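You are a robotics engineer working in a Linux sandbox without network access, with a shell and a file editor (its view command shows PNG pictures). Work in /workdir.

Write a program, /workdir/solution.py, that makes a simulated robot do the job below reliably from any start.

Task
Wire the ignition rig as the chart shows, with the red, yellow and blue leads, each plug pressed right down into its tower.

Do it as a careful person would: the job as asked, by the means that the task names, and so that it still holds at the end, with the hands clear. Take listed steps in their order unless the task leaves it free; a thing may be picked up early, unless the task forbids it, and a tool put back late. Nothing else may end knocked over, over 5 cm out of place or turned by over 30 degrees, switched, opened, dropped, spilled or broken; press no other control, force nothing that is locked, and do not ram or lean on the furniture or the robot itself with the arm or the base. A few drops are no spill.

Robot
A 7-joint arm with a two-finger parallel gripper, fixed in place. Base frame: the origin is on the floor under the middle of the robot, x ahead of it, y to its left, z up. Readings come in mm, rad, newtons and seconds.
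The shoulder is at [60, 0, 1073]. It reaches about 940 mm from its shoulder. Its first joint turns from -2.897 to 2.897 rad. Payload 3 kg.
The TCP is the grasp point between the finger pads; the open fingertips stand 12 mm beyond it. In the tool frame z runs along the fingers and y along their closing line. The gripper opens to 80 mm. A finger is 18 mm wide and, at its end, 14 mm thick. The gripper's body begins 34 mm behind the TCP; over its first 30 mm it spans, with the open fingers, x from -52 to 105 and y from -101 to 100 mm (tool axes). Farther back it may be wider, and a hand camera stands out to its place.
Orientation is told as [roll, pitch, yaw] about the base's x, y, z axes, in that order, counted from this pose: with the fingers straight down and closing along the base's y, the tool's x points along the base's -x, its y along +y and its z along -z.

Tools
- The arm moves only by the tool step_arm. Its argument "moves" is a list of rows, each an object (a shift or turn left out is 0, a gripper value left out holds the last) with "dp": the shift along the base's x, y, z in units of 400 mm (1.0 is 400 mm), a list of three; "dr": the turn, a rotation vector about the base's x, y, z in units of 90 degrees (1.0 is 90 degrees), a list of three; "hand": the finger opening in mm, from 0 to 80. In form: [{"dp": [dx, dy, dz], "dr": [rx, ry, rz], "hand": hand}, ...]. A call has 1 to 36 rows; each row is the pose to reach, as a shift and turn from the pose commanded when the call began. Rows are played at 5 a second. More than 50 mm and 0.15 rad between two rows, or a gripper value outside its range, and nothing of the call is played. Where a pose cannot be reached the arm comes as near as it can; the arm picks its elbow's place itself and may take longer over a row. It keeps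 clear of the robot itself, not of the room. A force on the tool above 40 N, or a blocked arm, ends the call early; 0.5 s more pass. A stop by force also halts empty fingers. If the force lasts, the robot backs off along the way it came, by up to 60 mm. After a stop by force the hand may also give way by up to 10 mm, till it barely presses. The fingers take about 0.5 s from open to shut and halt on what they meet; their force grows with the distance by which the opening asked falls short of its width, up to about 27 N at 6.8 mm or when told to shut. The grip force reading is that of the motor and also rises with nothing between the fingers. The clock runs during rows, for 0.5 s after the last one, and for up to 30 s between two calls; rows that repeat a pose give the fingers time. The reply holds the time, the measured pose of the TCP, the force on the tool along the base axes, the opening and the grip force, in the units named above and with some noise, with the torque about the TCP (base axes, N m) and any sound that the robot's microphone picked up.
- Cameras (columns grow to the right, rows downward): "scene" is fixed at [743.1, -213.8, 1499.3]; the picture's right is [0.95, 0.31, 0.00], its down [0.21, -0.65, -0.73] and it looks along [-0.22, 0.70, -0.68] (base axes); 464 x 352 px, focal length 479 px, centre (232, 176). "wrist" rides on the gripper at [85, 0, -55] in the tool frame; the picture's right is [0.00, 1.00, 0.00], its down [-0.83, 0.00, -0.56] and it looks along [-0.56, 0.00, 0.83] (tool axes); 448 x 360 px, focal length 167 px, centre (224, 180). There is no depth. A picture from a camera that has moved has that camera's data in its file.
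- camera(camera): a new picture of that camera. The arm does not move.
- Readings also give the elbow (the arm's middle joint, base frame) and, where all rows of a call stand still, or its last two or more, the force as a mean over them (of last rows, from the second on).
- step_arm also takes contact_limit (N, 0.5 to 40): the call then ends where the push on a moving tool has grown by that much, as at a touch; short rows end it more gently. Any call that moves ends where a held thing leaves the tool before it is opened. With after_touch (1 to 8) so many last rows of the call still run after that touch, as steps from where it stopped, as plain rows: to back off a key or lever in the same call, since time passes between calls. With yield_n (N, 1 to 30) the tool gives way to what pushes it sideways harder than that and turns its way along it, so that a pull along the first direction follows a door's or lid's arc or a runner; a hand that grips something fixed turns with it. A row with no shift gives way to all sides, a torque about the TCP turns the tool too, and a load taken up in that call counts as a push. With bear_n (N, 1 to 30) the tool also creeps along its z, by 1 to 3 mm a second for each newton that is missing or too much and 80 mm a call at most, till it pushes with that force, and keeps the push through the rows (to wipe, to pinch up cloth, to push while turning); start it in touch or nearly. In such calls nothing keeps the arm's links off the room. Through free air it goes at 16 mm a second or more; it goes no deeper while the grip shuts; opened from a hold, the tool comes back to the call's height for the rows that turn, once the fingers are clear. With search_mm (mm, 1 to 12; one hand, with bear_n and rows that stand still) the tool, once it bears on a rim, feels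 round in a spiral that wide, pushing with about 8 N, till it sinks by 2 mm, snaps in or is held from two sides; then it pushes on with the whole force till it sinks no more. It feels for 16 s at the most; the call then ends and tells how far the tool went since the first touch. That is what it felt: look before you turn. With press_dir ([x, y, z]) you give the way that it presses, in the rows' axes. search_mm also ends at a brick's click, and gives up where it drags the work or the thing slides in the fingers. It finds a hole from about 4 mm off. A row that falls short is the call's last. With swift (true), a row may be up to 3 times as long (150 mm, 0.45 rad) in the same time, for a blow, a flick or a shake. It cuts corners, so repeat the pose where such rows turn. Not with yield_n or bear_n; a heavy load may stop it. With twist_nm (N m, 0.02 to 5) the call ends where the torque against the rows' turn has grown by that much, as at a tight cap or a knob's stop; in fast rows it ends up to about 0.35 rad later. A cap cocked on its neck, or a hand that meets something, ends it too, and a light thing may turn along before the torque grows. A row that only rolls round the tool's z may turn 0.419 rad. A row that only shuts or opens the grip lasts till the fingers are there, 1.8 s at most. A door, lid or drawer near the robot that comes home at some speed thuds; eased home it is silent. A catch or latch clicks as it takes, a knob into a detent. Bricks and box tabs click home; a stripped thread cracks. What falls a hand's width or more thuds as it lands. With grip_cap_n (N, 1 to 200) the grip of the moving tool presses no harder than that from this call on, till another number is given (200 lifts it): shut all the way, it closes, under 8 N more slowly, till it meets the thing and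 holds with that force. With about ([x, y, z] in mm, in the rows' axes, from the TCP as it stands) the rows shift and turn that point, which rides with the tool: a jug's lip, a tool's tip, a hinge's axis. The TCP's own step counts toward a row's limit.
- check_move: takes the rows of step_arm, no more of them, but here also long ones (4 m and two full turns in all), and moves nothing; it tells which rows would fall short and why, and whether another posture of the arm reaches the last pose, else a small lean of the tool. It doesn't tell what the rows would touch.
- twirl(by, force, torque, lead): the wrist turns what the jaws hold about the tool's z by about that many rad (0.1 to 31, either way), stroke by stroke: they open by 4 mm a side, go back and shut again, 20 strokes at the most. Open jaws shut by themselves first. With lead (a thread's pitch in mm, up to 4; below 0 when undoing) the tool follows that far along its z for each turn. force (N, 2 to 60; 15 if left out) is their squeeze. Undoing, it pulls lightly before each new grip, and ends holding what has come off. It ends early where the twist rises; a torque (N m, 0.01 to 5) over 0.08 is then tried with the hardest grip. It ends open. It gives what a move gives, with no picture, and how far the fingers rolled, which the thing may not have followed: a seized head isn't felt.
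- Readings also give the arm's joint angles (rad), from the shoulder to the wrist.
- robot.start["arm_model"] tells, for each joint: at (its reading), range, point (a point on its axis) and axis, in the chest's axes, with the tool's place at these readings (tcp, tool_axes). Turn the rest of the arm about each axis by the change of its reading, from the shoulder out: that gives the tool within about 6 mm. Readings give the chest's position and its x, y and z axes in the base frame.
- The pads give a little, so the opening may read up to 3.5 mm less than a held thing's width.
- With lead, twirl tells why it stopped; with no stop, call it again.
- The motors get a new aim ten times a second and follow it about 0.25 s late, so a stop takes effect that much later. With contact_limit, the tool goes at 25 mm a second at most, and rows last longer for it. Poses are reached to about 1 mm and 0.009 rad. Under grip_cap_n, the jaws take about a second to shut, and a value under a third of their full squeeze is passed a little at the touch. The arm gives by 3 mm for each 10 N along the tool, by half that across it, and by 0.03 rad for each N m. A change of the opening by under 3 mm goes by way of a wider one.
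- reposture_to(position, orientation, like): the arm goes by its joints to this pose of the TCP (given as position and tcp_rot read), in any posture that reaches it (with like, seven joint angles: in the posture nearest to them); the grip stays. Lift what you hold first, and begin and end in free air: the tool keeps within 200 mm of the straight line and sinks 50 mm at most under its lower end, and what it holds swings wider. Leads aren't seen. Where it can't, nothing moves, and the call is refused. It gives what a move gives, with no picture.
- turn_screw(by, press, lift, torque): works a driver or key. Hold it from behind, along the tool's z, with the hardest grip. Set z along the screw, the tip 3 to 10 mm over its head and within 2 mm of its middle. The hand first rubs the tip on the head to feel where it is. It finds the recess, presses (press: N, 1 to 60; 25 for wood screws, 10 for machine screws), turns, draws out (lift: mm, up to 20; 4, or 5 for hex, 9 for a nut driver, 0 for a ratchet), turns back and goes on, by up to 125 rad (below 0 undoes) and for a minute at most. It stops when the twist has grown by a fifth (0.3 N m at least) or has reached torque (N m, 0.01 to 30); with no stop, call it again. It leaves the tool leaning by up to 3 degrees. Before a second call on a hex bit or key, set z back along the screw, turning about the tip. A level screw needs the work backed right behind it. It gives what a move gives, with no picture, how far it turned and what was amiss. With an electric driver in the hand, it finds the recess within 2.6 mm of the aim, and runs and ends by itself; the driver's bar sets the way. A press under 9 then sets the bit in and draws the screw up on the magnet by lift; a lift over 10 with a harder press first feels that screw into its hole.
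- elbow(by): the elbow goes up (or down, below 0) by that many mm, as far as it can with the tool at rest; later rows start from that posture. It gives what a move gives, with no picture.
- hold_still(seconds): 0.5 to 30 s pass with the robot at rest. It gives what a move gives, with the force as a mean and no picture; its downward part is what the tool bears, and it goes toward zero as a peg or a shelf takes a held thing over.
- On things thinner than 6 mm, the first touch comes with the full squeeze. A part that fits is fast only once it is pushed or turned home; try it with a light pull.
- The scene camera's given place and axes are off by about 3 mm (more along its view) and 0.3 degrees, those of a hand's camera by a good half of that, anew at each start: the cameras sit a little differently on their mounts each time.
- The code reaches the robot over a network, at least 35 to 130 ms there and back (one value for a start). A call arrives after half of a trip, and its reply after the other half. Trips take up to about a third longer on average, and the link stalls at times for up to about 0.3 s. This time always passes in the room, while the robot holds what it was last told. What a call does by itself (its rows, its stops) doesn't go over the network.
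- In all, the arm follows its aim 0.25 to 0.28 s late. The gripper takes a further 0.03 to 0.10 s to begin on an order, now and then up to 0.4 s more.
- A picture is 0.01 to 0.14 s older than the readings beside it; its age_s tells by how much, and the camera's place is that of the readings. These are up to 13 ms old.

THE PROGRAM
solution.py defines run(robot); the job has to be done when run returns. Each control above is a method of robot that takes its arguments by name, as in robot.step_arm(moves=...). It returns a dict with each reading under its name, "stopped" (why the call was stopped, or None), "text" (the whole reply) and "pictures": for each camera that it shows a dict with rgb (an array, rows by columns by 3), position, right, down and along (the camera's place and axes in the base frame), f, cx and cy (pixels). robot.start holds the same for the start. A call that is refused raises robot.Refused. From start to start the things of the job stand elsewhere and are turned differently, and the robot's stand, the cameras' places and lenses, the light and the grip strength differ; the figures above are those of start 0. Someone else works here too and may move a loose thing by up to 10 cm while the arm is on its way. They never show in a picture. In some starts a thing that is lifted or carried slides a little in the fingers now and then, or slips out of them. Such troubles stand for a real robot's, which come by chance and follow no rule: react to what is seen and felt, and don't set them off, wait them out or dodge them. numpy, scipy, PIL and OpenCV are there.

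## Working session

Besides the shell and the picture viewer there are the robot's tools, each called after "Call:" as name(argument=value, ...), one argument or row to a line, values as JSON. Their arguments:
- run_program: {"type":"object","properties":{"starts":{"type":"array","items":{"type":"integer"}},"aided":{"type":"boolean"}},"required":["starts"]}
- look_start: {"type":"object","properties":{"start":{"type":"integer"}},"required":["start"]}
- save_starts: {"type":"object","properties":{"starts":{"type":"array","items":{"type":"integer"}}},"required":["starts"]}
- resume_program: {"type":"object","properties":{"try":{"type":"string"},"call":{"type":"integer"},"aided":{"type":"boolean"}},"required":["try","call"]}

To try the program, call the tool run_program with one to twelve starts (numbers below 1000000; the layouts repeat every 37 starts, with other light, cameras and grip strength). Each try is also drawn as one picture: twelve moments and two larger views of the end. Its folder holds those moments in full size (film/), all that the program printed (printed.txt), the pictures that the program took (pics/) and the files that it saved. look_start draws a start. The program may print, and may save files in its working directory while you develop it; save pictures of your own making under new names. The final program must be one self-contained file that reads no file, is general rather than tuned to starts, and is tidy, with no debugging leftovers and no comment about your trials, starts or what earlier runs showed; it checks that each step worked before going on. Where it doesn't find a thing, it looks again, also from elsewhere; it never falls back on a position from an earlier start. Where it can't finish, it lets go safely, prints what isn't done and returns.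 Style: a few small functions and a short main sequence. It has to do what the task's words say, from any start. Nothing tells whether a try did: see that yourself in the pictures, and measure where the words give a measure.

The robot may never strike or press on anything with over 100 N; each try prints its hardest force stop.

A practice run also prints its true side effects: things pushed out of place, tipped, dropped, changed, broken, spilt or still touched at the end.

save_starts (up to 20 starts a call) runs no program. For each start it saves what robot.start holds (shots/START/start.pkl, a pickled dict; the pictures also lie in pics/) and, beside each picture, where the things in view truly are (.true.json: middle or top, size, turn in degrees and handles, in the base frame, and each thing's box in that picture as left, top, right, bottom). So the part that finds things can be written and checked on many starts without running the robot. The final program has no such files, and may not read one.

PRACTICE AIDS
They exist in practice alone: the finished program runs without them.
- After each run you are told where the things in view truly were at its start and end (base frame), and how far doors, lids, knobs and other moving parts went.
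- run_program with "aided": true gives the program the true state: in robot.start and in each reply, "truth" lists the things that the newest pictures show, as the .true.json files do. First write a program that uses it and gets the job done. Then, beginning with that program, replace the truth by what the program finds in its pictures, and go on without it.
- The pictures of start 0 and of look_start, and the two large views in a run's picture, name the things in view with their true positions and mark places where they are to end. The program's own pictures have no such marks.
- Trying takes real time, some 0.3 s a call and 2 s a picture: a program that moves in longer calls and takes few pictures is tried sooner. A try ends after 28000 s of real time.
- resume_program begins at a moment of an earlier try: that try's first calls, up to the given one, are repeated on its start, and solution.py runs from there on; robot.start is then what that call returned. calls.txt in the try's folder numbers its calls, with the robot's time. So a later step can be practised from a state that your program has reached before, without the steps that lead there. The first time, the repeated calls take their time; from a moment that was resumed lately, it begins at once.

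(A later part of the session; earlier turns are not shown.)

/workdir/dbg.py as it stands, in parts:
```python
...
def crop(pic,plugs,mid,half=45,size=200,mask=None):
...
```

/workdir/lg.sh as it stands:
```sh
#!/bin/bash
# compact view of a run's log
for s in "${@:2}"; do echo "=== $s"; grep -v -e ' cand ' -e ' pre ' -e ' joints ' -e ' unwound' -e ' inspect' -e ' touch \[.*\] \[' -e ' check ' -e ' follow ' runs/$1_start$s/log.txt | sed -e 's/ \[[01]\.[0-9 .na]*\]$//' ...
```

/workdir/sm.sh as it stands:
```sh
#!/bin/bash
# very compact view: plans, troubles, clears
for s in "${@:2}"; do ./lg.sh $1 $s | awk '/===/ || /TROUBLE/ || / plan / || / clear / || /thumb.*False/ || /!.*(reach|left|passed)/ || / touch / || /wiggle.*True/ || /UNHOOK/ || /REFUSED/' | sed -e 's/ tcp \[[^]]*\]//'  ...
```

Call:
run_program(
  starts=[100,101,102,103,104,105,106,107,108,109,110,111],
)

```text
start 100: the program ran to its end; ended at 1911 s after 813 calls; force stops 0; side effects: none; picture: runs/017_start100/film.png
truly, at the start (base frame, mm): red lead middle [276.0, 647.0, 770.0]; red plug middle [329.0, 739.0, 778.0], turned -128.0 degrees; red plug middle [359.0, 691.0, 778.0], turned -130.0 degrees; yellow lead middle [317.0, 428.0, 777.0]; yellow plug middle [280.0, 490.0, 763.0], turned 100.0 degrees; yellow plug middle [423.0, 341.0, 768.0], turned 178.0 degrees; blue lead middle [678.0, 329.0, 768.0]; blue plug middle [605.0, 408.0, 778.0], turned -93.0 degrees; blue plug middle [703.0, 432.0, 765.0], turned -52.0 degrees
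truly, at the end (base frame, mm): red lead middle [477.0, 618.0, 843.0]; red plug middle [377.0, 608.0, 864.0], turned 14.0 degrees; red plug middle [444.0, 545.0, 864.0], turned 58.0 degrees; yellow lead middle [426.0, 507.0, 831.0]; yellow plug middle [509.0, 470.0, 864.0], turned -147.0 degrees; yellow plug middle [415.0, 563.0, 864.0], turned 170.0 degrees; blue lead middle [542.0, 516.0, 817.0]; blue plug middle [539.0, 449.0, 864.0], turned 120.0 degrees; blue plug middle [469.0, 518.0, 864.0], turned -8.0 degrees; ignition rig middle [454.0, 530.0, 804.0], turned -44.0 degrees; ignition board middle [401.0, 475.0, 756.0], turned -44.0 degrees
Trying again: the plug did not go in.
Trying again: the lead caught on something or slipped out.
Trying again: the arm fell short of the plug.
Trying again: the plug did not go in.
seated 6 clock 1910.9 calls 813 real 1874

start 101: the program ran to its end; ended at 1211 s after 521 calls; force stops 0; side effects: none; picture: runs/017_start101/film.png
truly, at the start (base frame, mm): red lead middle [215.0, 641.0, 775.0]; red plug middle [176.0, 701.0, 778.0], turned -107.0 degrees; red plug middle [295.0, 685.0, 778.0], turned 113.0 degrees; yellow lead middle [328.0, 326.0, 773.0]; yellow plug middle [247.0, 424.0, 778.0], turned -36.0 degrees; yellow plug middle [426.0, 350.0, 782.0], turned -134.0 degrees; blue lead middle [578.0, 254.0, 767.0]; blue plug middle [539.0, 309.0, 778.0], turned 44.0 degrees; blue plug middle [678.0, 246.0, 776.0], turned 149.0 degrees; ignition rig middle [439.0, 469.0, 804.0], turned -45.0 degrees; ignition board middle [386.0, 416.0, 756.0], turned -45.0 degrees
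truly, at the end (base frame, mm): red lead middle [429.0, 558.0, 821.0]; red plug middle [430.0, 484.0, 864.0], turned 49.0 degrees; red plug middle [364.0, 549.0, 864.0], turned 11.0 degrees; yellow lead middle [414.0, 396.0, 850.0]; yellow plug middle [406.0, 498.0, 864.0], turned -78.0 degrees; yellow plug middle [492.0, 409.0, 864.0], turned -146.0 degrees; blue lead middle [481.0, 428.0, 878.0]; blue plug middle [451.0, 463.0, 864.0], turned 73.0 degrees; blue plug middle [528.0, 387.0, 864.0], turned 64.0 degrees; ignition rig middle [439.0, 469.0, 804.0], turned -45.0 degrees; ignition board middle [386.0, 416.0, 756.0], turned -45.0 degrees
seated 6 clock 1211.0 calls 521 real 1542

start 102: the program ran to its end; ended at 1158 s after 531 calls; force stops 0; side effects: none; picture: runs/017_start102/film.png
truly, at the start (base frame, mm): red lead middle [394.0, 379.0, 770.0]; red plug middle [310.0, 463.0, 778.0], turned -33.0 degrees; red plug middle [458.0, 468.0, 778.0], turned -121.0 degrees; yellow lead middle [517.0, 165.0, 760.0]; yellow plug middle [431.0, 269.0, 772.0], turned -154.0 degrees; yellow plug middle [596.0, 92.0, 770.0], turned -50.0 degrees; blue lead middle [779.0, 55.0, 771.0]; blue plug middle [753.0, 133.0, 782.0], turned -135.0 degrees; blue plug middle [821.0, 154.0, 778.0], turned -67.0 degrees
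truly, at the end (base frame, mm): red lead middle [546.0, 356.0, 826.0]; red plug middle [590.0, 297.0, 864.0], turned 60.0 degrees; red plug middle [524.0, 361.0, 864.0], turned 5.0 degrees; yellow lead middle [588.0, 237.0, 822.0]; yellow plug middle [565.0, 311.0, 864.0], turned -86.0 degrees; yellow plug middle [653.0, 222.0, 864.0], turned -147.0 degrees; blue lead middle [661.0, 240.0, 861.0]; blue plug middle [686.0, 199.0, 864.0], turned 67.0 degrees; blue plug middle [613.0, 271.0, 864.0], turned -3.0 degrees; ignition rig middle [598.0, 282.0, 804.0], turned -45.0 degrees; ignition board middle [545.0, 229.0, 756.0], turned -45.0 degrees
seated 6 clock 1157.6 calls 531 real 1419

start 103: the program ran to its end; ended at 1363 s after 588 calls; force stops 0; side effects: none; picture: runs/017_start103/film.png
truly, at the start (base frame, mm): red lead middle [279.0, 711.0, 768.0]; red plug middle [315.0, 806.0, 764.0], turned -56.0 degrees; red plug middle [277.0, 742.0, 778.0], turned -34.0 degrees; yellow lead middle [332.0, 484.0, 767.0]; yellow plug middle [288.0, 554.0, 766.0], turned 100.0 degrees; yellow plug middle [428.0, 361.0, 773.0], turned 103.0 degrees; blue lead middle [559.0, 308.0, 770.0]; blue plug middle [624.0, 409.0, 778.0], turned -122.0 degrees; blue plug middle [664.0, 255.0, 778.0], turned 152.0 degrees; ignition board middle [370.0, 470.0, 756.0], turned -47.0 degrees; ignition rig middle [426.0, 520.0, 804.0], turned -47.0 degrees
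truly, at the end (base frame, mm): red lead middle [378.0, 589.0, 835.0]; red plug middle [418.0, 536.0, 864.0], turned 55.0 degrees; red plug middle [355.0, 604.0, 864.0], turned 8.0 degrees; yellow lead middle [394.0, 502.0, 847.0]; yellow plug middle [478.0, 458.0, 864.0], turned -144.0 degrees; yellow plug middle [389.0, 556.0, 864.0], turned 177.0 degrees; blue lead middle [505.0, 437.0, 844.0]; blue plug middle [510.0, 435.0, 864.0], turned 68.0 degrees; blue plug middle [440.0, 510.0, 864.0], turned -6.0 degrees; ignition rig middle [426.0, 521.0, 804.0], turned -47.0 degrees; ignition board middle [371.0, 470.0, 756.0], turned -47.0 degrees
seated 6 clock 1362.9 calls 588 real 1656

start 104: the program ran to its end; ended at 1065 s after 475 calls; force stops 0; side effects: none; picture: runs/017_start104/film.png
truly, at the start (base frame, mm): red lead middle [389.0, 537.0, 788.0]; red plug middle [327.0, 666.0, 763.0], turned -53.0 degrees; red plug middle [434.0, 558.0, 768.0], turned -71.0 degrees; yellow lead middle [440.0, 285.0, 772.0]; yellow plug middle [359.0, 357.0, 778.0], turned 46.0 degrees; yellow plug middle [531.0, 264.0, 782.0], turned -131.0 degrees; blue lead middle [682.0, 227.0, 772.0]; blue plug middle [727.0, 320.0, 778.0], turned 164.0 degrees; blue plug middle [808.0, 193.0, 778.0], turned -168.0 degrees
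truly, at the end (base frame, mm): red lead middle [504.0, 467.0, 838.0]; red plug middle [528.0, 397.0, 864.0], turned 43.0 degrees; red plug middle [457.0, 459.0, 864.0], turned 20.0 degrees; yellow lead middle [504.0, 331.0, 848.0]; yellow plug middle [503.0, 411.0, 864.0], turned -71.0 degrees; yellow plug middle [593.0, 329.0, 864.0], turned -170.0 degrees; blue lead middle [601.0, 297.0, 888.0]; blue plug middle [631.0, 307.0, 864.0], turned 60.0 degrees; blue plug middle [550.0, 371.0, 865.0], turned -51.0 degrees; ignition rig middle [537.0, 384.0, 804.0], turned -41.0 degrees; ignition board middle [487.0, 327.0, 756.0], turned -41.0 degrees
seated 6 clock 1064.7 calls 475 real 1283

start 105: the program ran to its end; ended at 1347 s after 585 calls; force stops 0; side effects: none; picture: runs/017_start105/film.png
truly, at the start (base frame, mm): red lead middle [223.0, 524.0, 768.0]; red plug middle [280.0, 640.0, 776.0], turned -60.0 degrees; red plug middle [279.0, 494.0, 778.0], turned -135.0 degrees; yellow lead middle [344.0, 332.0, 766.0]; yellow plug middle [276.0, 404.0, 778.0], turned -146.0 degrees; yellow plug middle [451.0, 270.0, 773.0], turned 61.0 degrees; blue lead middle [616.0, 302.0, 771.0]; blue plug middle [600.0, 353.0, 778.0], turned 32.0 degrees; blue plug middle [682.0, 356.0, 776.0], turned -150.0 degrees; ignition rig middle [462.0, 469.0, 804.0], turned -40.0 degrees; ignition board middle [415.0, 411.0, 756.0], turned -40.0 degrees
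truly, at the end (base frame, mm): red lead middle [486.0, 508.0, 849.0]; red plug middle [380.0, 542.0, 864.0], turned 17.0 degrees; red plug middle [453.0, 483.0, 864.0], turned 58.0 degrees; yellow lead middle [420.0, 420.0, 849.0]; yellow plug middle [422.0, 499.0, 864.0], turned -180.0 degrees; yellow plug middle [521.0, 416.0, 864.0], turned -164.0 degrees; blue lead middle [517.0, 399.0, 889.0]; blue plug middle [561.0, 393.0, 864.0], turned 18.0 degrees; blue plug middle [478.0, 459.0, 864.0], turned -13.0 degrees; ignition rig middle [462.0, 469.0, 804.0], turned -40.0 degrees; ignition board middle [415.0, 411.0, 756.0], turned -40.0 degrees
Trying again: the plug did not go in.
seated 6 clock 1346.7 calls 585 real 1702

start 106: the program ran to its end; ended at 2680 s after 1154 calls; force stops 1, the hardest at 40 N; side effects: none; picture: runs/017_start106/film.png
truly, at the start (base frame, mm): red lead middle [555.0, 584.0, 769.0]; red plug middle [557.0, 681.0, 777.0], turned -146.0 degrees; yellow lead middle [409.0, 353.0, 773.0]; yellow plug middle [433.0, 447.0, 779.0], turned 148.0 degrees; yellow plug middle [492.0, 245.0, 782.0], turned 177.0 degrees; blue lead middle [556.0, 108.0, 770.0]; blue plug middle [634.0, 91.0, 779.0], turned 120.0 degrees; blue plug middle [639.0, 43.0, 778.0], turned 126.0 degrees; ignition rig middle [589.0, 317.0, 804.0], turned -92.0 degrees; ignition board middle [514.0, 319.0, 756.0], turned -92.0 degrees
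truly, at the end (base frame, mm): red lead middle [664.0, 354.0, 842.0]; red plug middle [593.0, 331.0, 864.0], turned -18.0 degrees; red plug middle [592.0, 424.0, 864.0], turned -86.0 degrees; yellow lead middle [512.0, 299.0, 848.0]; yellow plug middle [585.0, 364.0, 864.0], turned 167.0 degrees; yellow plug middle [580.0, 234.0, 864.0], turned -167.0 degrees; blue lead middle [636.0, 269.0, 838.0]; blue plug middle [589.0, 297.0, 864.0], turned -68.0 degrees; blue plug middle [588.0, 195.0, 864.0], turned 14.0 degrees; ignition rig middle [588.0, 316.0, 804.0], turned -92.0 degrees; ignition board middle [514.0, 319.0, 756.0], turned -92.0 degrees
Trying again: the plug did not go in.
seated 6 clock 2679.9 calls 1154 real 3178

start 107: the program ran to its end; ended at 1694 s after 771 calls; force stops 0; side effects: none; picture: runs/017_start107/film.png
truly, at the start (base frame, mm): red lead middle [348.0, 631.0, 771.0]; red plug middle [412.0, 709.0, 778.0], turned -59.0 degrees; red plug middle [405.0, 648.0, 782.0], turned -135.0 degrees; yellow lead middle [497.0, 437.0, 768.0]; yellow plug middle [347.0, 464.0, 769.0], turned 29.0 degrees; yellow plug middle [581.0, 348.0, 770.0], turned 23.0 degrees; blue lead middle [742.0, 381.0, 767.0]; blue plug middle [743.0, 444.0, 765.0], turned -169.0 degrees; blue plug middle [831.0, 368.0, 761.0], turned 72.0 degrees
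truly, at the end (base frame, mm): red lead middle [505.0, 567.0, 833.0]; red plug middle [546.0, 508.0, 864.0], turned 51.0 degrees; red plug middle [479.0, 573.0, 864.0], turned 11.0 degrees; yellow lead middle [555.0, 465.0, 865.0]; yellow plug middle [524.0, 527.0, 865.0], turned 5.0 degrees; yellow plug middle [613.0, 440.0, 864.0], turned 74.0 degrees; blue lead middle [596.0, 426.0, 841.0]; blue plug middle [642.0, 411.0, 864.0], turned 81.0 degrees; blue plug middle [567.0, 480.0, 864.0], turned -47.0 degrees; ignition rig middle [554.0, 493.0, 804.0], turned -45.0 degrees; ignition board middle [501.0, 439.0, 756.0], turned -45.0 degrees
Trying again: the lead caught on something or slipped out.
seated 6 clock 1693.6 calls 771 real 1774

start 108: the program ran to its end; ended at 1052 s after 462 calls; force stops 0; side effects: none; picture: runs/017_start108/film.png
truly, at the start (base frame, mm): red lead middle [604.0, 183.0, 768.0]; red plug middle [706.0, 181.0, 764.0], turned -83.0 degrees; red plug middle [611.0, 159.0, 782.0], turned 179.0 degrees; yellow lead middle [415.0, -55.0, 770.0]; yellow plug middle [498.0, 54.0, 778.0], turned 174.0 degrees; yellow plug middle [436.0, -165.0, 778.0], turned -165.0 degrees; blue lead middle [663.0, -338.0, 765.0]; blue plug middle [578.0, -228.0, 771.0], turned -12.0 degrees; blue plug middle [732.0, -305.0, 754.0], turned -89.0 degrees; ignition rig middle [601.0, -56.0, 804.0], turned -91.0 degrees; ignition board middle [526.0, -55.0, 756.0], turned -91.0 degrees; wiring chart middle [857.0, -38.0, 873.0], turned -82.0 degrees
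truly, at the end (base frame, mm): red lead middle [660.0, 6.0, 848.0]; red plug middle [606.0, -42.0, 864.0], turned -27.0 degrees; red plug middle [608.0, 56.0, 864.0], turned -4.0 degrees; yellow lead middle [558.0, -87.0, 826.0]; yellow plug middle [599.0, -12.0, 864.0], turned -141.0 degrees; yellow plug middle [595.0, -138.0, 864.0], turned 175.0 degrees; blue lead middle [662.0, -151.0, 821.0]; blue plug middle [603.0, -176.0, 864.0], turned 23.0 degrees; blue plug middle [603.0, -75.0, 864.0], turned -62.0 degrees; ignition rig middle [601.0, -56.0, 804.0], turned -91.0 degrees; ignition board middle [526.0, -54.0, 756.0], turned -91.0 degrees
seated 6 clock 1051.7 calls 462 real 1309

start 109: the program ran to its end; ended at 1361 s after 571 calls; force stops 0; side effects: none; picture: runs/017_start109/film.png
truly, at the start (base frame, mm): red lead middle [79.0, 681.0, 769.0]; red plug middle [-50.0, 665.0, 770.0], turned 93.0 degrees; red plug middle [131.0, 711.0, 757.0], turned 11.0 degrees; yellow lead middle [304.0, 415.0, 772.0]; yellow plug middle [204.0, 509.0, 782.0], turned -91.0 degrees; yellow plug middle [409.0, 432.0, 778.0], turned -80.0 degrees; blue lead middle [511.0, 556.0, 767.0]; blue plug middle [499.0, 624.0, 783.0], turned 54.0 degrees; blue plug middle [611.0, 511.0, 773.0], turned -162.0 degrees
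truly, at the end (base frame, mm): red lead middle [230.0, 645.0, 848.0]; red plug middle [169.0, 609.0, 864.0], turned 106.0 degrees; red plug middle [265.0, 607.0, 864.0], turned 96.0 degrees; yellow lead middle [321.0, 537.0, 841.0]; yellow plug middle [237.0, 599.0, 864.0], turned -70.0 degrees; yellow plug middle [366.0, 595.0, 864.0], turned -57.0 degrees; blue lead middle [394.0, 583.0, 892.0]; blue plug middle [407.0, 594.0, 864.0], turned -42.0 degrees; blue plug middle [301.0, 598.0, 864.0], turned -47.0 degrees; ignition rig middle [282.0, 601.0, 804.0], turned -2.0 degrees; ignition board middle [280.0, 526.0, 756.0], turned -2.0 degrees
Trying again: the hand is caught in a cable.
seated 6 clock 1360.7 calls 571 real 1646

start 110: the program ran to its end; ended at 1939 s after 819 calls; force stops 0; side effects: none; picture: runs/017_start110/film.png
truly, at the start (base frame, mm): red lead middle [759.0, 151.0, 777.0]; red plug middle [772.0, 286.0, 782.0], turned -101.0 degrees; red plug middle [848.0, 111.0, 764.0], turned -74.0 degrees; yellow lead middle [597.0, -22.0, 772.0]; yellow plug middle [650.0, 59.0, 782.0], turned 178.0 degrees; yellow plug middle [621.0, -157.0, 778.0], turned 61.0 degrees; blue lead middle [744.0, -296.0, 774.0]; blue plug middle [774.0, -272.0, 772.0], turned -39.0 degrees; blue plug middle [760.0, -351.0, 774.0], turned 32.0 degrees; ignition board middle [666.0, -16.0, 756.0], turned -92.0 degrees; ignition rig middle [741.0, -19.0, 804.0], turned -92.0 degrees
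truly, at the end (base frame, mm): red lead middle [822.0, 28.0, 840.0]; red plug middle [746.0, -2.0, 864.0], turned 16.0 degrees; red plug middle [749.0, 95.0, 864.0], turned 28.0 degrees; yellow lead middle [686.0, 3.0, 842.0]; yellow plug middle [739.0, 31.0, 864.0], turned 142.0 degrees; yellow plug middle [736.0, -98.0, 864.0], turned 133.0 degrees; blue lead middle [700.0, -63.0, 837.0]; blue plug middle [738.0, -31.0, 864.0], turned 131.0 degrees; blue plug middle [734.0, -139.0, 864.0], turned 153.0 degrees; ignition rig middle [741.0, -19.0, 804.0], turned -92.0 degrees; ignition board middle [667.0, -16.0, 756.0], turned -92.0 degrees
Trying again: the plug did not go in.
Trying again: the plug did not go in.
seated 6 clock 1939.2 calls 819 real 1966

start 111: the program ran to its end; ended at 1273 s after 576 calls; force stops 0; side effects: none; picture: runs/017_start111/film.png
truly, at the start (base frame, mm): red lead middle [599.0, 649.0, 783.0]; red plug middle [532.0, 693.0, 753.0], turned -34.0 degrees; red plug middle [508.0, 630.0, 763.0], turned 24.0 degrees; yellow lead middle [477.0, 348.0, 772.0]; yellow plug middle [406.0, 474.0, 778.0], turned -61.0 degrees; yellow plug middle [588.0, 328.0, 782.0], turned -139.0 degrees; blue lead middle [780.0, 306.0, 778.0]; blue plug middle [761.0, 433.0, 762.0], turned -165.0 degrees; blue plug middle [816.0, 282.0, 772.0], turned 2.0 degrees
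truly, at the end (base frame, mm): red lead middle [636.0, 556.0, 840.0]; red plug middle [601.0, 462.0, 864.0], turned 53.0 degrees; red plug middle [538.0, 532.0, 864.0], turned 28.0 degrees; yellow lead middle [581.0, 378.0, 841.0]; yellow plug middle [577.0, 476.0, 864.0], turned -87.0 degrees; yellow plug middle [659.0, 382.0, 864.0], turned -150.0 degrees; blue lead middle [597.0, 366.0, 848.0]; blue plug middle [685.0, 354.0, 864.0], turned -169.0 degrees; blue plug middle [618.0, 430.0, 864.0], turned -90.0 degrees; ignition rig middle [608.0, 446.0, 804.0], turned -48.0 degrees; ignition board middle [552.0, 396.0, 756.0], turned -49.0 degrees
seated 6 clock 1273.0 calls 576 real 1355
```

```bash
cd /workdir; ls runs | tail -13; cmp solution.py runs/017_start100/solution.py && echo same; ./sm.sh 017 100 106 107 109 110
```

```text
016_start57
017_start100
017_start101
017_start102
017_start103
017_start104
017_start105
017_start106
017_start107
017_start108
017_start109
017_start110
017_start111
same
=== 100
57 R ->b-214 2.6 [-235 69 -69] spin -180 lean 15 pl 15 o -40 turn 46
72 !! plug did not go in
110 R ->coil 44.2 [-207 -50 -92] spin 67 lean 90 pl 0 o -180 turn 211
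118 ! in row 3: the held thing left the tool [] [ 0 -0 1]
120 !! lead caught on something or slipped out
157 R ->dcentre 38.3 [-256 -149 -92] spin -100 lean 60 pl 30 o -120 turn -111
177 ! [' joint 5, 6 at its end ; short by 5.0 mm and 0.07 rad)']
177 !! arm fell short of the plug
178 ! [' joint 5, 6 at its end ; short by 15.0 mm and 0.017 rad)'] [-0 -0 0]
180 ! [' joint 5, 6 at its end ; short by 20.0 mm and 0.07 rad)']
221 R dcentre->b-214 HANG 47.8 [-15 -1 16] spin -180 lean 15 pl 15 o -20 turn 101
277 R ->b-214 HANG 40.9 [-216 11 -65] spin -180 lean 15 pl 18 o -140 turn -120
333 R ->dcentre 5.2 [-284 -176 -69] spin 0 lean 15 pl 11 o 100 turn -42
385 R ->coil 5.6 [-213 9 -65] spin 0 lean 0 pl 7 o 60 turn 37
436 Y ->b75 14.7 [ 121 -149 -87] spin -171 lean 45 pl 28 o -90 turn 6
491 Y ->t1 17.5 [-116 -164 -78] spin -55 lean 60 pl 13 o -100 turn 108
552 Y ->d1 7.7 [ 75 -86 -65] spin 0 lean 15 pl 9 o -150 turn 118
605 B ->b214 7.0 [190 23 -69] spin -180 lean 30 pl 32 o -30 turn 17
660 B ->d2 2.2 [238 87 -83] spin 0 lean 15 pl 11 o 30 turn 19
712 B ->t2 3.6 [217 10 -65] spin 0 lean 15 pl 16 o 110 turn 30
726 wiggle [True, True]
730 !! plug did not go in
769 B ->t2 33.5 [ 196 -132 -88] spin -83 lean 60 pl 16 o 170 turn 90
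=== 106
57 R ->b-214 5.1 [-211 53 -70] spin -210 lean 30 pl 12 o 90 turn -67
112 R ->dcentre 22.0 [-375 -42 -84] spin -180 lean 45 pl 36 o 60 turn 117
165 R ->coil 4.2 [-215 11 -65] spin -180 lean 0 pl 7 o 60 turn 109
216 Y ->d1 1.2 [-121 -157 -69] spin 0 lean 0 pl 6 o -50 turn 68
267 Y ->t1 0.2 [ 77 -90 -65] spin 0 lean 15 pl 20 o -110 turn -34
318 B ->b214 3.6 [274 63 -69] spin 0 lean 15 pl 14 o 140 turn -80
378 clear B (254, 42, -86) held 50 off -> (216, -135, -70) over 2 tilt 68->39 lean 20->21 turn -136
425 B ->t2 42.0 [ 249 -123 -92] spin -264 lean 75 pl 15 o 160 turn 39
447 ! in row 3: the force on the tool passed its limit at 40 N (the readings are after the stop) ['heard: snap']
486 B t2->d2 20.5 [122 0 16] spin 30 lean 30 pl 30 o 110 turn -48
552 clear B (179, 5, -80) held 15 off -> (158, -125, -80) over 24 tilt 162->104 lean 54->33 turn 9
628 clear B (136, -75, -62) held 53 off -> (145, -135, -66) over 10 tilt 0->0 lean 15->15 turn 28
680 clear B (101, -105, -74) held 14 off -> (-6, -120, -60) over -35 tilt 113->60 lean 8->45 turn -17
726 B ->t2 39.7 [ 6 -91 -88] spin -253 lean 90 pl 16 o 160 turn -25
747 thumb t2 False -7.8 [ 1 -1 0]
791 clear B (22, 35, -82) held 127 off -> (114, -141, -183) over 160 tilt 110->74 lean 20->33 turn -134
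844 clear B (28, -5, -82) held 108 off -> (137, -113, -155) over 93 tilt 83->71 lean 40->21 turn -31
855 UNHOOK (-110, 0, 0)
899 B d2->b214 HANG 50.7 [18 -1 17] spin 0 lean 15 pl 22 o -160 turn 52
954 B ->b214 HANG 33.1 [213 9 -65] spin 0 lean 15 pl 10 o -130 turn 29
1009 B ->d2 9.4 [236 -37 -74] spin -180 lean 0 pl 26 o 20 turn 81
1061 B ->t2 13.3 [213 12 -64] spin 0 lean 45 pl 47 o 110 turn -127
1073 ! [' joint 6 at its end ; short by 4.0 mm and 0.017 rad)'] [ 0 -1 0]
1074 ! ['out of reach, approached as far as the arm can: row 4, 5, 6 (row 4: joint 6 at its end ; short by 0.0 mm and 0.
1077 !! plug did not go in
1115 B ->t2 20.7 [ 16 -106 -76] spin -7 lean 30 pl 26 o 110 turn 38
=== 107
56 R ->dcentre 3.4 [-257 55 -69] spin -180 lean 15 pl 16 o 90 turn 106
108 R ->coil 6.3 [-213 12 -65] spin -180 lean 15 pl 11 o 60 turn 65
160 Y ->b-75 9.2 [-131 -165 -79] spin 23 lean 30 pl 22 o 90 turn -1
215 Y ->t1 11.0 [ 151 -100 -80] spin 6 lean 30 pl 32 o -150 turn 185
274 Y ->d1 6.5 [-76 -91 -65] spin -165 lean 30 pl 36 o -50 turn -74
282 ! in row 30: the held thing left the tool ['heard: thud'] [ 0 -0 -1]
284 !! lead caught on something or slipped out
321 Y t1->d1 16.5 [82 0 16] spin 0 lean 15 pl 14 o -140 turn 20
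397 Y d1->b214 HANG 52.1 [-47 -0 16] spin 0 lean 0 pl 0 o -150 turn -11
454 Y ->d1 10.3 [ 373 -208 -87] spin 0 lean 0 pl 32 o 50 turn -148
511 Y ->t1 17.5 [217 10 -65] spin 0 lean 15 pl 12 o 120 turn 46
570 B ->b214 11.6 [171 103 -83] spin 0 lean 15 pl 11 o -150 turn -27
625 B ->t2 28.5 [277 84 -83] spin -195 lean 45 pl 45 o 160 turn -1
685 B t2->d2 17.7 [122 1 16] spin 0 lean 0 pl 3 o 0 turn -163
737 B ->t2 11.5 [214 8 -65] spin -15 lean 15 pl 8 o 120 turn -133
=== 109
57 R ->b-214 5.7 [-336 56 -76] spin 0 lean 30 pl 18 o 140 turn 38
112 R ->dcentre 17.4 [-120 103 -90] spin 15 lean 60 pl 27 o 70 turn 11
165 R ->coil 10.7 [-213 10 -65] spin -210 lean 30 pl 28 o 60 turn -27
217 Y ->t1 1.1 [ 132 -160 -69] spin -180 lean 15 pl 12 o -110 turn -30
269 Y ->d1 1.5 [-76 -90 -65] spin -180 lean 15 pl 21 o -40 turn 46
321 B ->b214 0.9 [214 28 -66] spin 0 lean 0 pl 4 o 40 turn -15
375 B ->d2 7.7 [339 -85 -77] spin 7 lean 15 pl 32 o 20 turn -193
427 B ->t2 10.0 [213 11 -65] spin -180 lean 15 pl 9 o 60 turn 31
452 UNHOOK (-110, 0, 0)
454 UNHOOK (0, 110, 0)
456 UNHOOK (0, -110, 0)
458 UNHOOK (110, 0, 0)
460 !! hand is caught in a cable
462 UNHOOK (-110, 0, 0)
464 UNHOOK (0, 110, 0)
494 thumb t2 False -5.8 [-0 -0 -1]
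536 B ->t2 22.0 [ 46 -146 -80] spin 14 lean 45 pl 36 o -40 turn -190
=== 110
56 R ->b-214 4.1 [-309 21 -66] spin -180 lean 15 pl 17 o 30 turn 40
111 R ->b-214 9.1 [-192 53 -70] spin -165 lean 30 pl 38 o 0 turn -35
166 R ->b-214 HANG 38.6 [-215 10 -66] spin 0 lean 15 pl 15 o 150 turn 144
222 R ->dcentre 11.4 [-176 -48 -77] spin -263 lean 60 pl 17 o 110 turn 39
281 R ->coil 0.1 [-215 13 -65] spin 0 lean 15 pl 12 o 60 turn -68
332 Y ->t1 0.1 [ 146 -116 -69] spin 0 lean 15 pl 13 o -110 turn 99
384 Y ->d1 5.0 [-75 -92 -65] spin -180 lean 30 pl 36 o -140 turn -89
444 B ->b214 6.3 [249 42 -75] spin 0 lean 30 pl 23 o 130 turn 64
499 B ->t2 18.1 [332 43 -77] spin -48 lean 60 pl 18 o 130 turn 5
513 wiggle [True, False]
518 !! plug did not go in
556 B ->b214 HANG 37.3 [214 12 -65] spin 0 lean 15 pl 13 o -130 turn 51
612 B ->b296 11.6 [214 10 -57] spin 0 lean 0 pl 7 o -170 turn -56
629 !! plug did not go in
667 B ->b75 5.4 [ 56 -137 -70] spin 0 lean 15 pl 16 o 80 turn 23
722 B ->t2 25.5 [ 166 -173 -88] spin -81 lean 60 pl 15 o -110 turn 184
784 B ->d2 10.1 [ 76 -90 -65] spin -15 lean 30 pl 35 o -140 turn 83
```

```bash
cd /workdir; grep -n -B6 -A22 'UNHOOK' runs/017_start109/log.txt | grep -v ' cand ' | cut -c1-200 | head -60; echo; grep -h ' follow ' runs/017_*/log.txt | awk '{print $(NF-1), $NF}' | python3 -c "
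import sys,numpy as np
a=np.loadtxt(sys.stdin); print(len(a), np.percentile(a[:,0],(0,5,50,95)), np.percentile(a[:,1]-a[:,0],(50,95,100)))"; grep -c UNHOOK runs/017_*/log.txt
```

```text
146-442    ! in row 4: limit [] [-0. -1.  1.]
147-442 wiggle [False, False]
148-448    ! in row 11: limit [] [-1.  0. -0.]
149-449    !  ['heard: snap'] [-3. -6. 24.]
150-449 thumb tester 2 True 0.1 [-3. -6. 24.]
151-451    ! in row 7: limit [] [-0.  1. -6.]
152:452 UNHOOK (-110, 0, 0)
153-453    ! in row 13: limit [] [ 2.  2. -4.]
154:454 UNHOOK (0, 110, 0)
155-455    ! in row 10: limit [] [-3.  3. -2.]
156:456 UNHOOK (0, -110, 0)
157-457    ! in row 9: limit [] [ 2. -6. -2.]
158:458 UNHOOK (110, 0, 0)
159-459    ! in row 8: limit [] [-2. -1. -2.]
160-460 TROUBLE the hand is caught in a cable
161-461    ! in row 8: limit [] [ 0. -1. -5.]
162:462 UNHOOK (-110, 0, 0)
163-463    ! in row 13: limit [] [ 3.  2. -3.]
164:464 UNHOOK (0, 110, 0)
165-465    !  ['heard: pop'] [-2.  1. -2.]
166-467 joints [ 0.7 -0.1  0.4  2.1  0.1  1.1 -0.6]
167-479 follow [0.5 0.5 0.  0. ] 0.54 0.55
168-479 inspect red at [-14.   6.   9.] tilt 4 0.98 [ 0.3  1.1 -1.1]
169-479 inspect red at [-113.    6.   11.] tilt 5 1.0 [0.2 0.5 0.2]
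170-479 inspect yellow at [85. -3. 10.] tilt 6 0.97 [ 0.3 -0.1 -0.3]
171-479 inspect yellow at [-44.  -3.   9.] tilt 4 0.97 [ 0.8  0.7 -0.9]
172-479 inspect blue at [18. -2. 11.] tilt 1 0.98 [0.3 0.6 1.2]
173-479 inspect blue at [141.  25.  -6.] tilt 137 0.0 [ 20.1  26.8 -31.1]
174-482    ! in row 12: limit [] [0. 0. 0.]
175-483 thumb distributor 1 True -0.2 [-2. -7. 25.]
176-488    ! in row 12: limit [] [0. 0. 2.]
177-489 thumb coil True -0.3 [-2. -6. 24.]
178-494 thumb tester 2 False -5.8 [-0. -0. -1.]
179-499    ! in row 12: limit [] [1. 1. 1.]
180-500 thumb distributor 2 True -0.4 [-3. -7. 24.]
181-505    ! in row 12: limit [] [ 0. -0. -1.]
182-506 thumb distributor centre True -0.3 [-2. -6. 23.]
183-511    ! in row 12: limit [] [0. 0. 0.]
184-512 thumb tester 1 True -0.4 [-2. -7. 24.]
186-526 options ['t2:22', 'b214H:46', 'b296H:53', 'b75H:56', 'b-75H:60'] 56 1

146 [0.31 0.42 0.58 0.64] [0.   0.03 0.06]
runs/017_start100/log.txt:0
runs/017_start101/log.txt:0
runs/017_start102/log.txt:0
runs/017_start103/log.txt:0
runs/017_start104/log.txt:0
runs/017_start105/log.txt:0
runs/017_start106/log.txt:1
runs/017_start107/log.txt:0
runs/017_start108/log.txt:0
runs/017_start109/log.txt:6
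runs/017_start110/log.txt:0
runs/017_start111/log.txt:0
```

View /workdir/runs/017_start109/film.png

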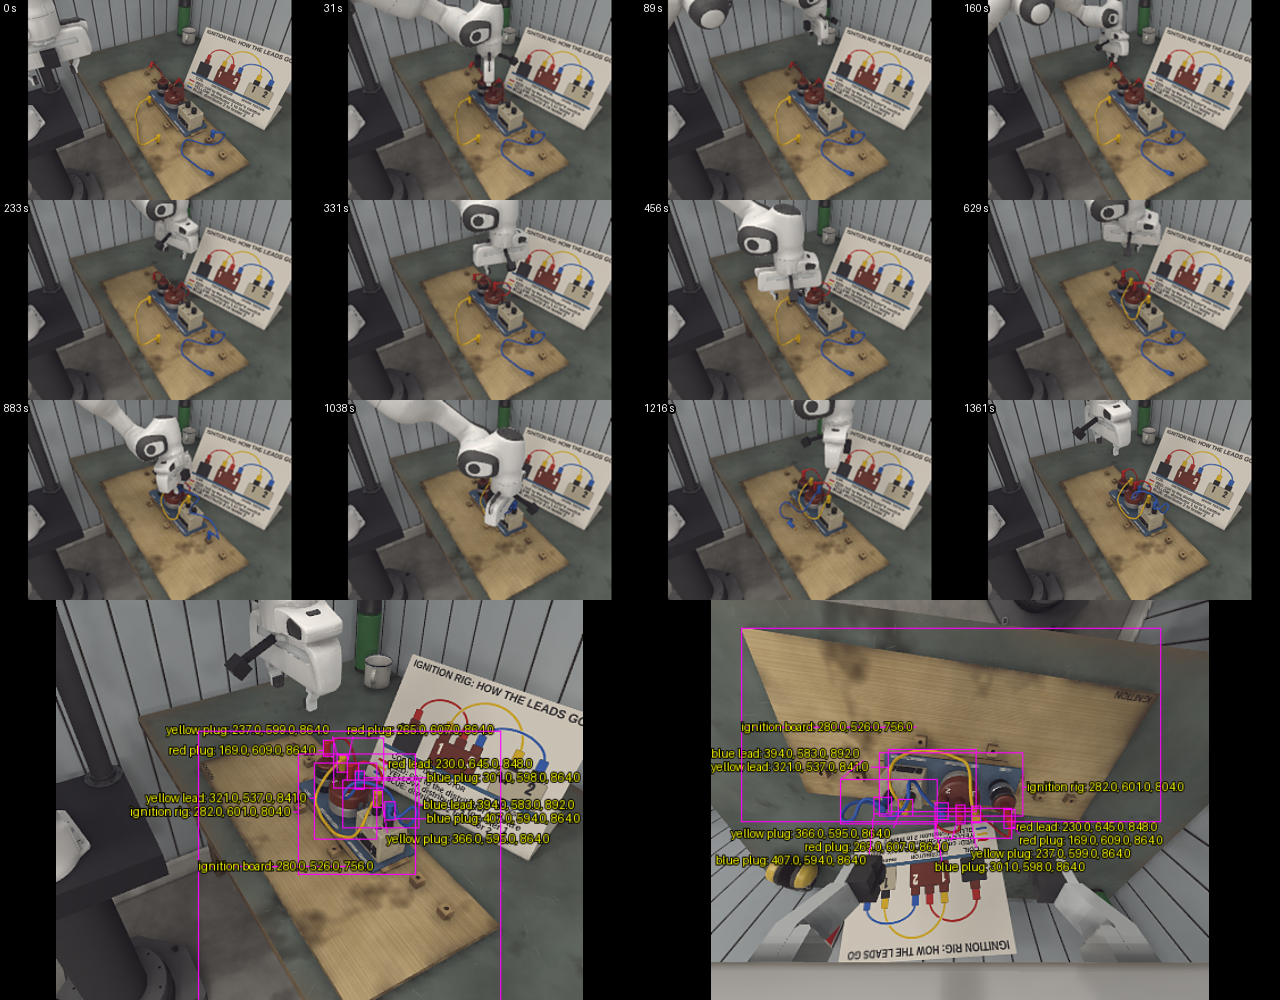

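```bash
cd /workdir; ls runs/017_start109/film; sed -n '425,470p' runs/017_start109/calls.txt | tr '\n' ';'; echo; sed -n '130,150p' runs/017_start109/log.txt | cut -c1-200; python3 - <<'EOF'
from PIL import Image
import glob
fs=sorted(glob.glob('/workdir/runs/017_start109/film/*'))
f=[x for x in fs][9]; im=Image.open(f); print(f,im.size)
w,h=im.size
im.crop((w*.3,h*.1,w*.85,h*.8)).resize((1000,int(1000*.7*h/(.55*w))),Image.LANCZOS).save('/workdir/v/a.png')
EOF
```

```text
00_0s.png
01_31s.png
02_89s.png
03_160s.png
04_233s.png
05_331s.png
06_456s.png
07_629s.png
08_883s.png
09_1038s.png
10_1216s.png
11_1361s.png
425 953.7 s step_arm;426 953.7 s camera;427 958.2 s check_move;428 959.0 s step_arm;429 966.8 s step_arm;430 968.8 s step_arm;431 968.9 s camera;432 970.5 s step_arm;433 972.0 s step_arm;434 973.2 s step_arm;435 975.0 s step_arm;436 983.9 s step_arm;437 984.6 s step_arm;438 984.7 s camera;439 986.6 s step_arm;440 995.3 s step_arm;441 996.4 s step_arm;442 997.8 s step_arm;443 998.6 s step_arm;444 999.7 s step_arm;445 1001.5 s step_arm;446 1002.3 s step_arm;447 1004.9 s step_arm;448 1007.7 s step_arm;449 1010.3 s step_arm;450 1011.5 s step_arm;451 1015.3 s step_arm;452 1018.8 s step_arm;453 1025.9 s step_arm;454 1032.4 s step_arm;455 1038.0 s step_arm;456 1043.3 s step_arm;457 1048.3 s step_arm;458 1053.1 s step_arm;459 1057.4 s step_arm;460 1061.4 s step_arm;461 1065.6 s step_arm;462 1069.2 s step_arm;463 1076.8 s step_arm;464 1083.9 s step_arm;465 1093.8 s step_arm;466 1094.6 s step_arm;467 1099.2 s step_arm;468 1100.2 s step_arm;469 1103.1 s step_arm;470 1103.2 s camera;
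405 inspect red at [-113.    5.   10.] tilt 5 1.0 [ 0.2 -0.1  0. ]
405 inspect yellow at [85. -3.  9.] tilt 8 0.97 [ 0.2 -0.2 -0.5]
405 inspect yellow at [-43.  -2.   9.] tilt 5 0.98 [ 0.7  0.4 -1.1]
405 inspect blue at [20.  2. 10.] tilt 6 0.97 [ 0.2  0.1 -0.7]
417 cand blue at [218.  13. -72.] tilt 7 [0.99 0.97 1.01 0.98] 7.2
417 options ['t2:10', 't2:21'] 51 1
426 close blue at [218.  13. -72.] tilt 7 [1.   0.98 0.97 1.   0.95 0.99 0.98]
427 plan blue None->tester 2 end [91. 24.] cost 10.0 from [213.  11. -65.] tcp [ 0.  0. 22.] spin -180 lean 15 picklean 9 outlet 60 turn 31
431 pre blue at [218.  13. -72.] tilt 7 0.98
434 shut 15.1 [ 0.1 -0.3  0.1]
438 hold blue at [124.   3.  32.] tilt 0 15.1
439    ! in row 7: limit [] [0. 0. 0.]
439 touch [ 1.  -1.1 13. ] [0. 0. 0.]
440    ! in row 6: it sank and bears again, or is held from two sides [] [1. 1. 1.]
440 search [2.7 1.2 5.2] [1. 1. 1.]
441    ! in row 3: limit [] [-2. -2. -0.]
442    ! in row 4: limit [] [-0. -1.  1.]
442 wiggle [False, False]
448    ! in row 11: limit [] [-1.  0. -0.]
449    !  ['heard: snap'] [-3. -6. 24.]
449 thumb tester 2 True 0.1 [-3. -6. 24.]
/workdir/runs/017_start109/film/09_1038s.png (640, 400)
```

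View /workdir/v/a.png

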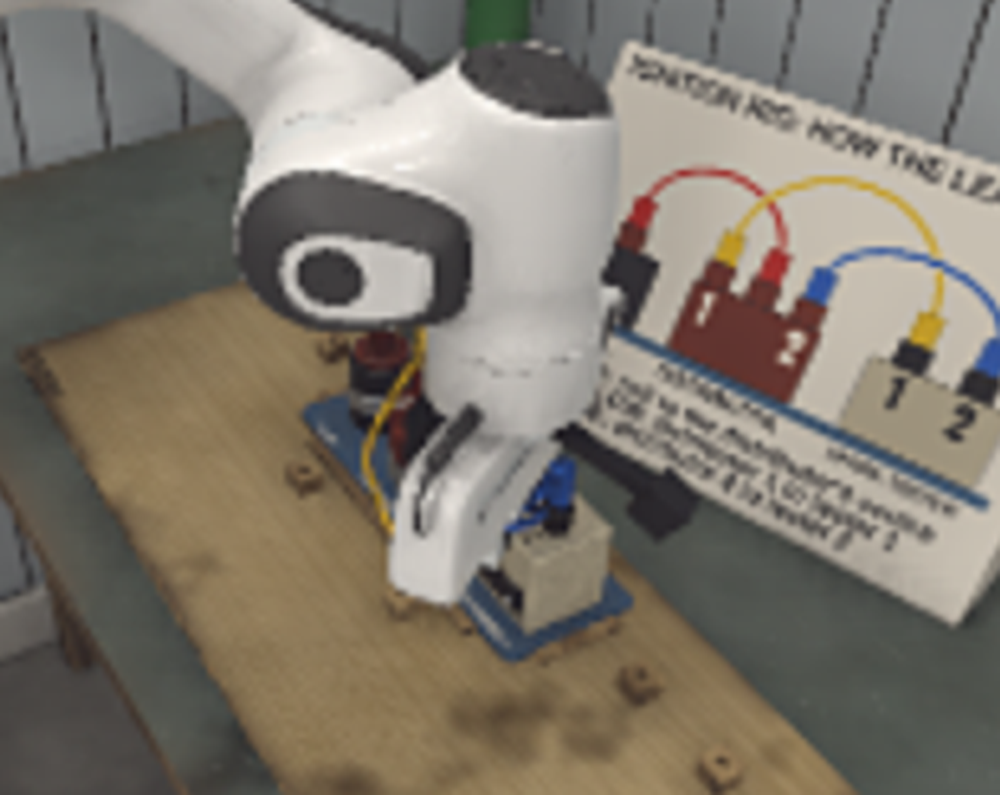

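```bash
cd /workdir; ./lg.sh 017 106 | awk '$1>=425 && $1<=450 || $1>=726 && $1<=750 || $1>=844 && $1<=860 || $1>=1061 && $1<=1080'; echo; grep ' inspect blue' runs/017_start104/log.txt | tail -2;  grep ' inspect yellow' runs/017_start107/log.txt | tail -2; grep -h ' search ' runs/017_start104/log.txt | tail -3; echo; ./lg.sh 017 100 | awk '$1>=57 && $1<=72 || $1>=157 && $1<=185 || $1>=712 && $1<=730'; grep -h thumb runs/017_*/log.txt | awk '{print $(NF-4), $(NF-3)}' | sort | uniq -c | sort -k1nr | head -40 | tr '\n' ';'
```

```text
425 plan blue None->t2 end [239 9] cost 42.0 from [ 249 -123 -92] tcp [-1 9 9] spin -264 lean 75 picklean 15 outlet 160 turn 39
431 shut 14.6 [-0.3 -0.2 -1.3]
436 hold blue at [119 2 32] tilt 0 14.6
438 ! in row 6: sank [] [-1 0 2]
438 search [1 0.3 1.4] [-1 0 2]
440 wiggle [False, False]
447 ! in row 3: the force on the tool passed its limit at 40 N (the readings are from after the stop) ['heard: snap']
447 thumb t2 True -0.6
726 plan blue None->t2 end [-6 77] cost 39.7 from [ 6 -91 -88] tcp [-3 9 5] spin -253 lean 90 picklean 16 outlet 160 turn -25
733 shut 14.9 [ 0.5 -1 -0.5]
737 hold blue at [119 2 31] tilt 0 14.8
739 ! in row 6: sank [] [-1 0 1]
739 search [0.9 2.7 2.8] [-1 0 1]
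741 wiggle [False, False]
747 thumb t2 False -7.8 [ 1 -1 0]
844 clear blue (28, -5, -82) held 108 off -> (137, -113, -155) over 93 tilt 83->71 lean 40->21 turn -31
849 shut 5.4 [ 0.5 -0.8 -0.4]
855 UNHOOK (-110, 0, 0)
1061 plan blue None->t2 end [89 30] cost 13.3 from [213 12 -64] tcp [ 0 0 26] spin 0 lean 45 picklean 47 outlet 110 turn -127
1067 shut 15.5 [ 0.9 0.7 -0.2]
1072 hold blue at [120 7 33] tilt 0 15.3
1073 ! ['out of reach, approached as far as the arm can: row 5 (row 5: joint 6 at its end (1 is at the shoulder); short by 4.0 mm and 0.017 rad)'] [ 0 -1 0]
1074 ! ['out of reach, approached as far as the arm can: row 4, 5, 6 (row 4: joint 6 at its end (1 is at the shoulder); short by 0.0 mm and 0.0 rad)'] [4 2 3]
1074 search [ 0.5 0.4 11.1] [4 2 3]
1077 TROUBLE the plug did not go in

472 inspect blue at [19. -0. 10.] tilt 7 0.97 [-1.1  0.2 -0.2]
472 inspect blue at [122.   5.  10.] tilt 3 1.0 [ 0.1 -0.1 -0.3]
768 inspect yellow at [-46.   4.  10.] tilt 5 0.95 [-1.1  1.1 -0.8]
768 inspect yellow at [79.  5. 10.] tilt 3 0.94 [-0.5  1.6  0.3]
343 search [-0.4  0.2 -0.3] [-3.  0.  3.]
397 search [0.4 0.9 0. ] [-0.  0.  0.]
450 search [0.2 0.1 0.4] [2. 2. 0.]

57 plan red None->block -214 end [-180 55] cost 2.6 from [-235 69 -69] tcp [ 0 0 22] spin -180 lean 15 picklean 15 outlet -40 turn 46
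63 shut 15.4 [-0.5 0.3 0.4]
67 hold red at [-210 7 -50] tilt 0 15.3
69 search [-4.6 4.2 22.3] [-1 -0 8]
72 TROUBLE the plug did not go in
157 plan red None->dcentre end [-199 -56] cost 38.3 from [-256 -149 -92] tcp [ 1 8 10] spin -100 lean 60 picklean 30 outlet -120 turn -111
163 shut 14.6
168 hold red at [-19 -4 32] tilt 0 14.6
170 ! in row 6: sank []
170 search [0 3.1 5 ]
172 wiggle [False, False]
177 ! ['out of reach, approached as far as the arm can: row 4 (row 4: joint 5, 6 at its end (1 is at the shoulder); short by 5.0 mm and 0.07 rad)']
177 TROUBLE the arm fell short of the plug
178 ! ['out of reach, approached as far as the arm can: row 4 (row 4: joint 5, 6 at its end (1 is at the shoulder); short by 15.0 mm and 0.017 rad)'] [-0 -0 0]
180 ! ['out of reach, approached as far as the arm can: row 1 (row 1: joint 5, 6 at its end (1 is at the shoulder); short by 20.0 mm and 0.07 rad)']
712 plan blue None->t2 end [84 41] cost 3.6 from [217 10 -65] tcp [ 1 0 30] spin 0 lean 15 picklean 16 outlet 110 turn 30
718 shut 14.8 [-0.8 -0.2 -0.3]
722 hold blue at [120 4 32] tilt 0 14.8
724 ! in row 6: sank [] [-1 -1 2]
724 search [-2.5 -0.8 1.6] [-1 -1 2]
726 wiggle [True, True]
730 TROUBLE the plug did not go in
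      4 True -0.1;      4 True -0.2;      4 True -0.3;      4 True -0.4;      3 True -0.0;      3 True -0.7;      2 True -0.5;      2 True -0.6;      2 True 0.1;      2 True 0.3;      1 -7.8 [;      1 False -5.8;      1 True 0.2;      1 True 2.2;      1 True 4.2;
```

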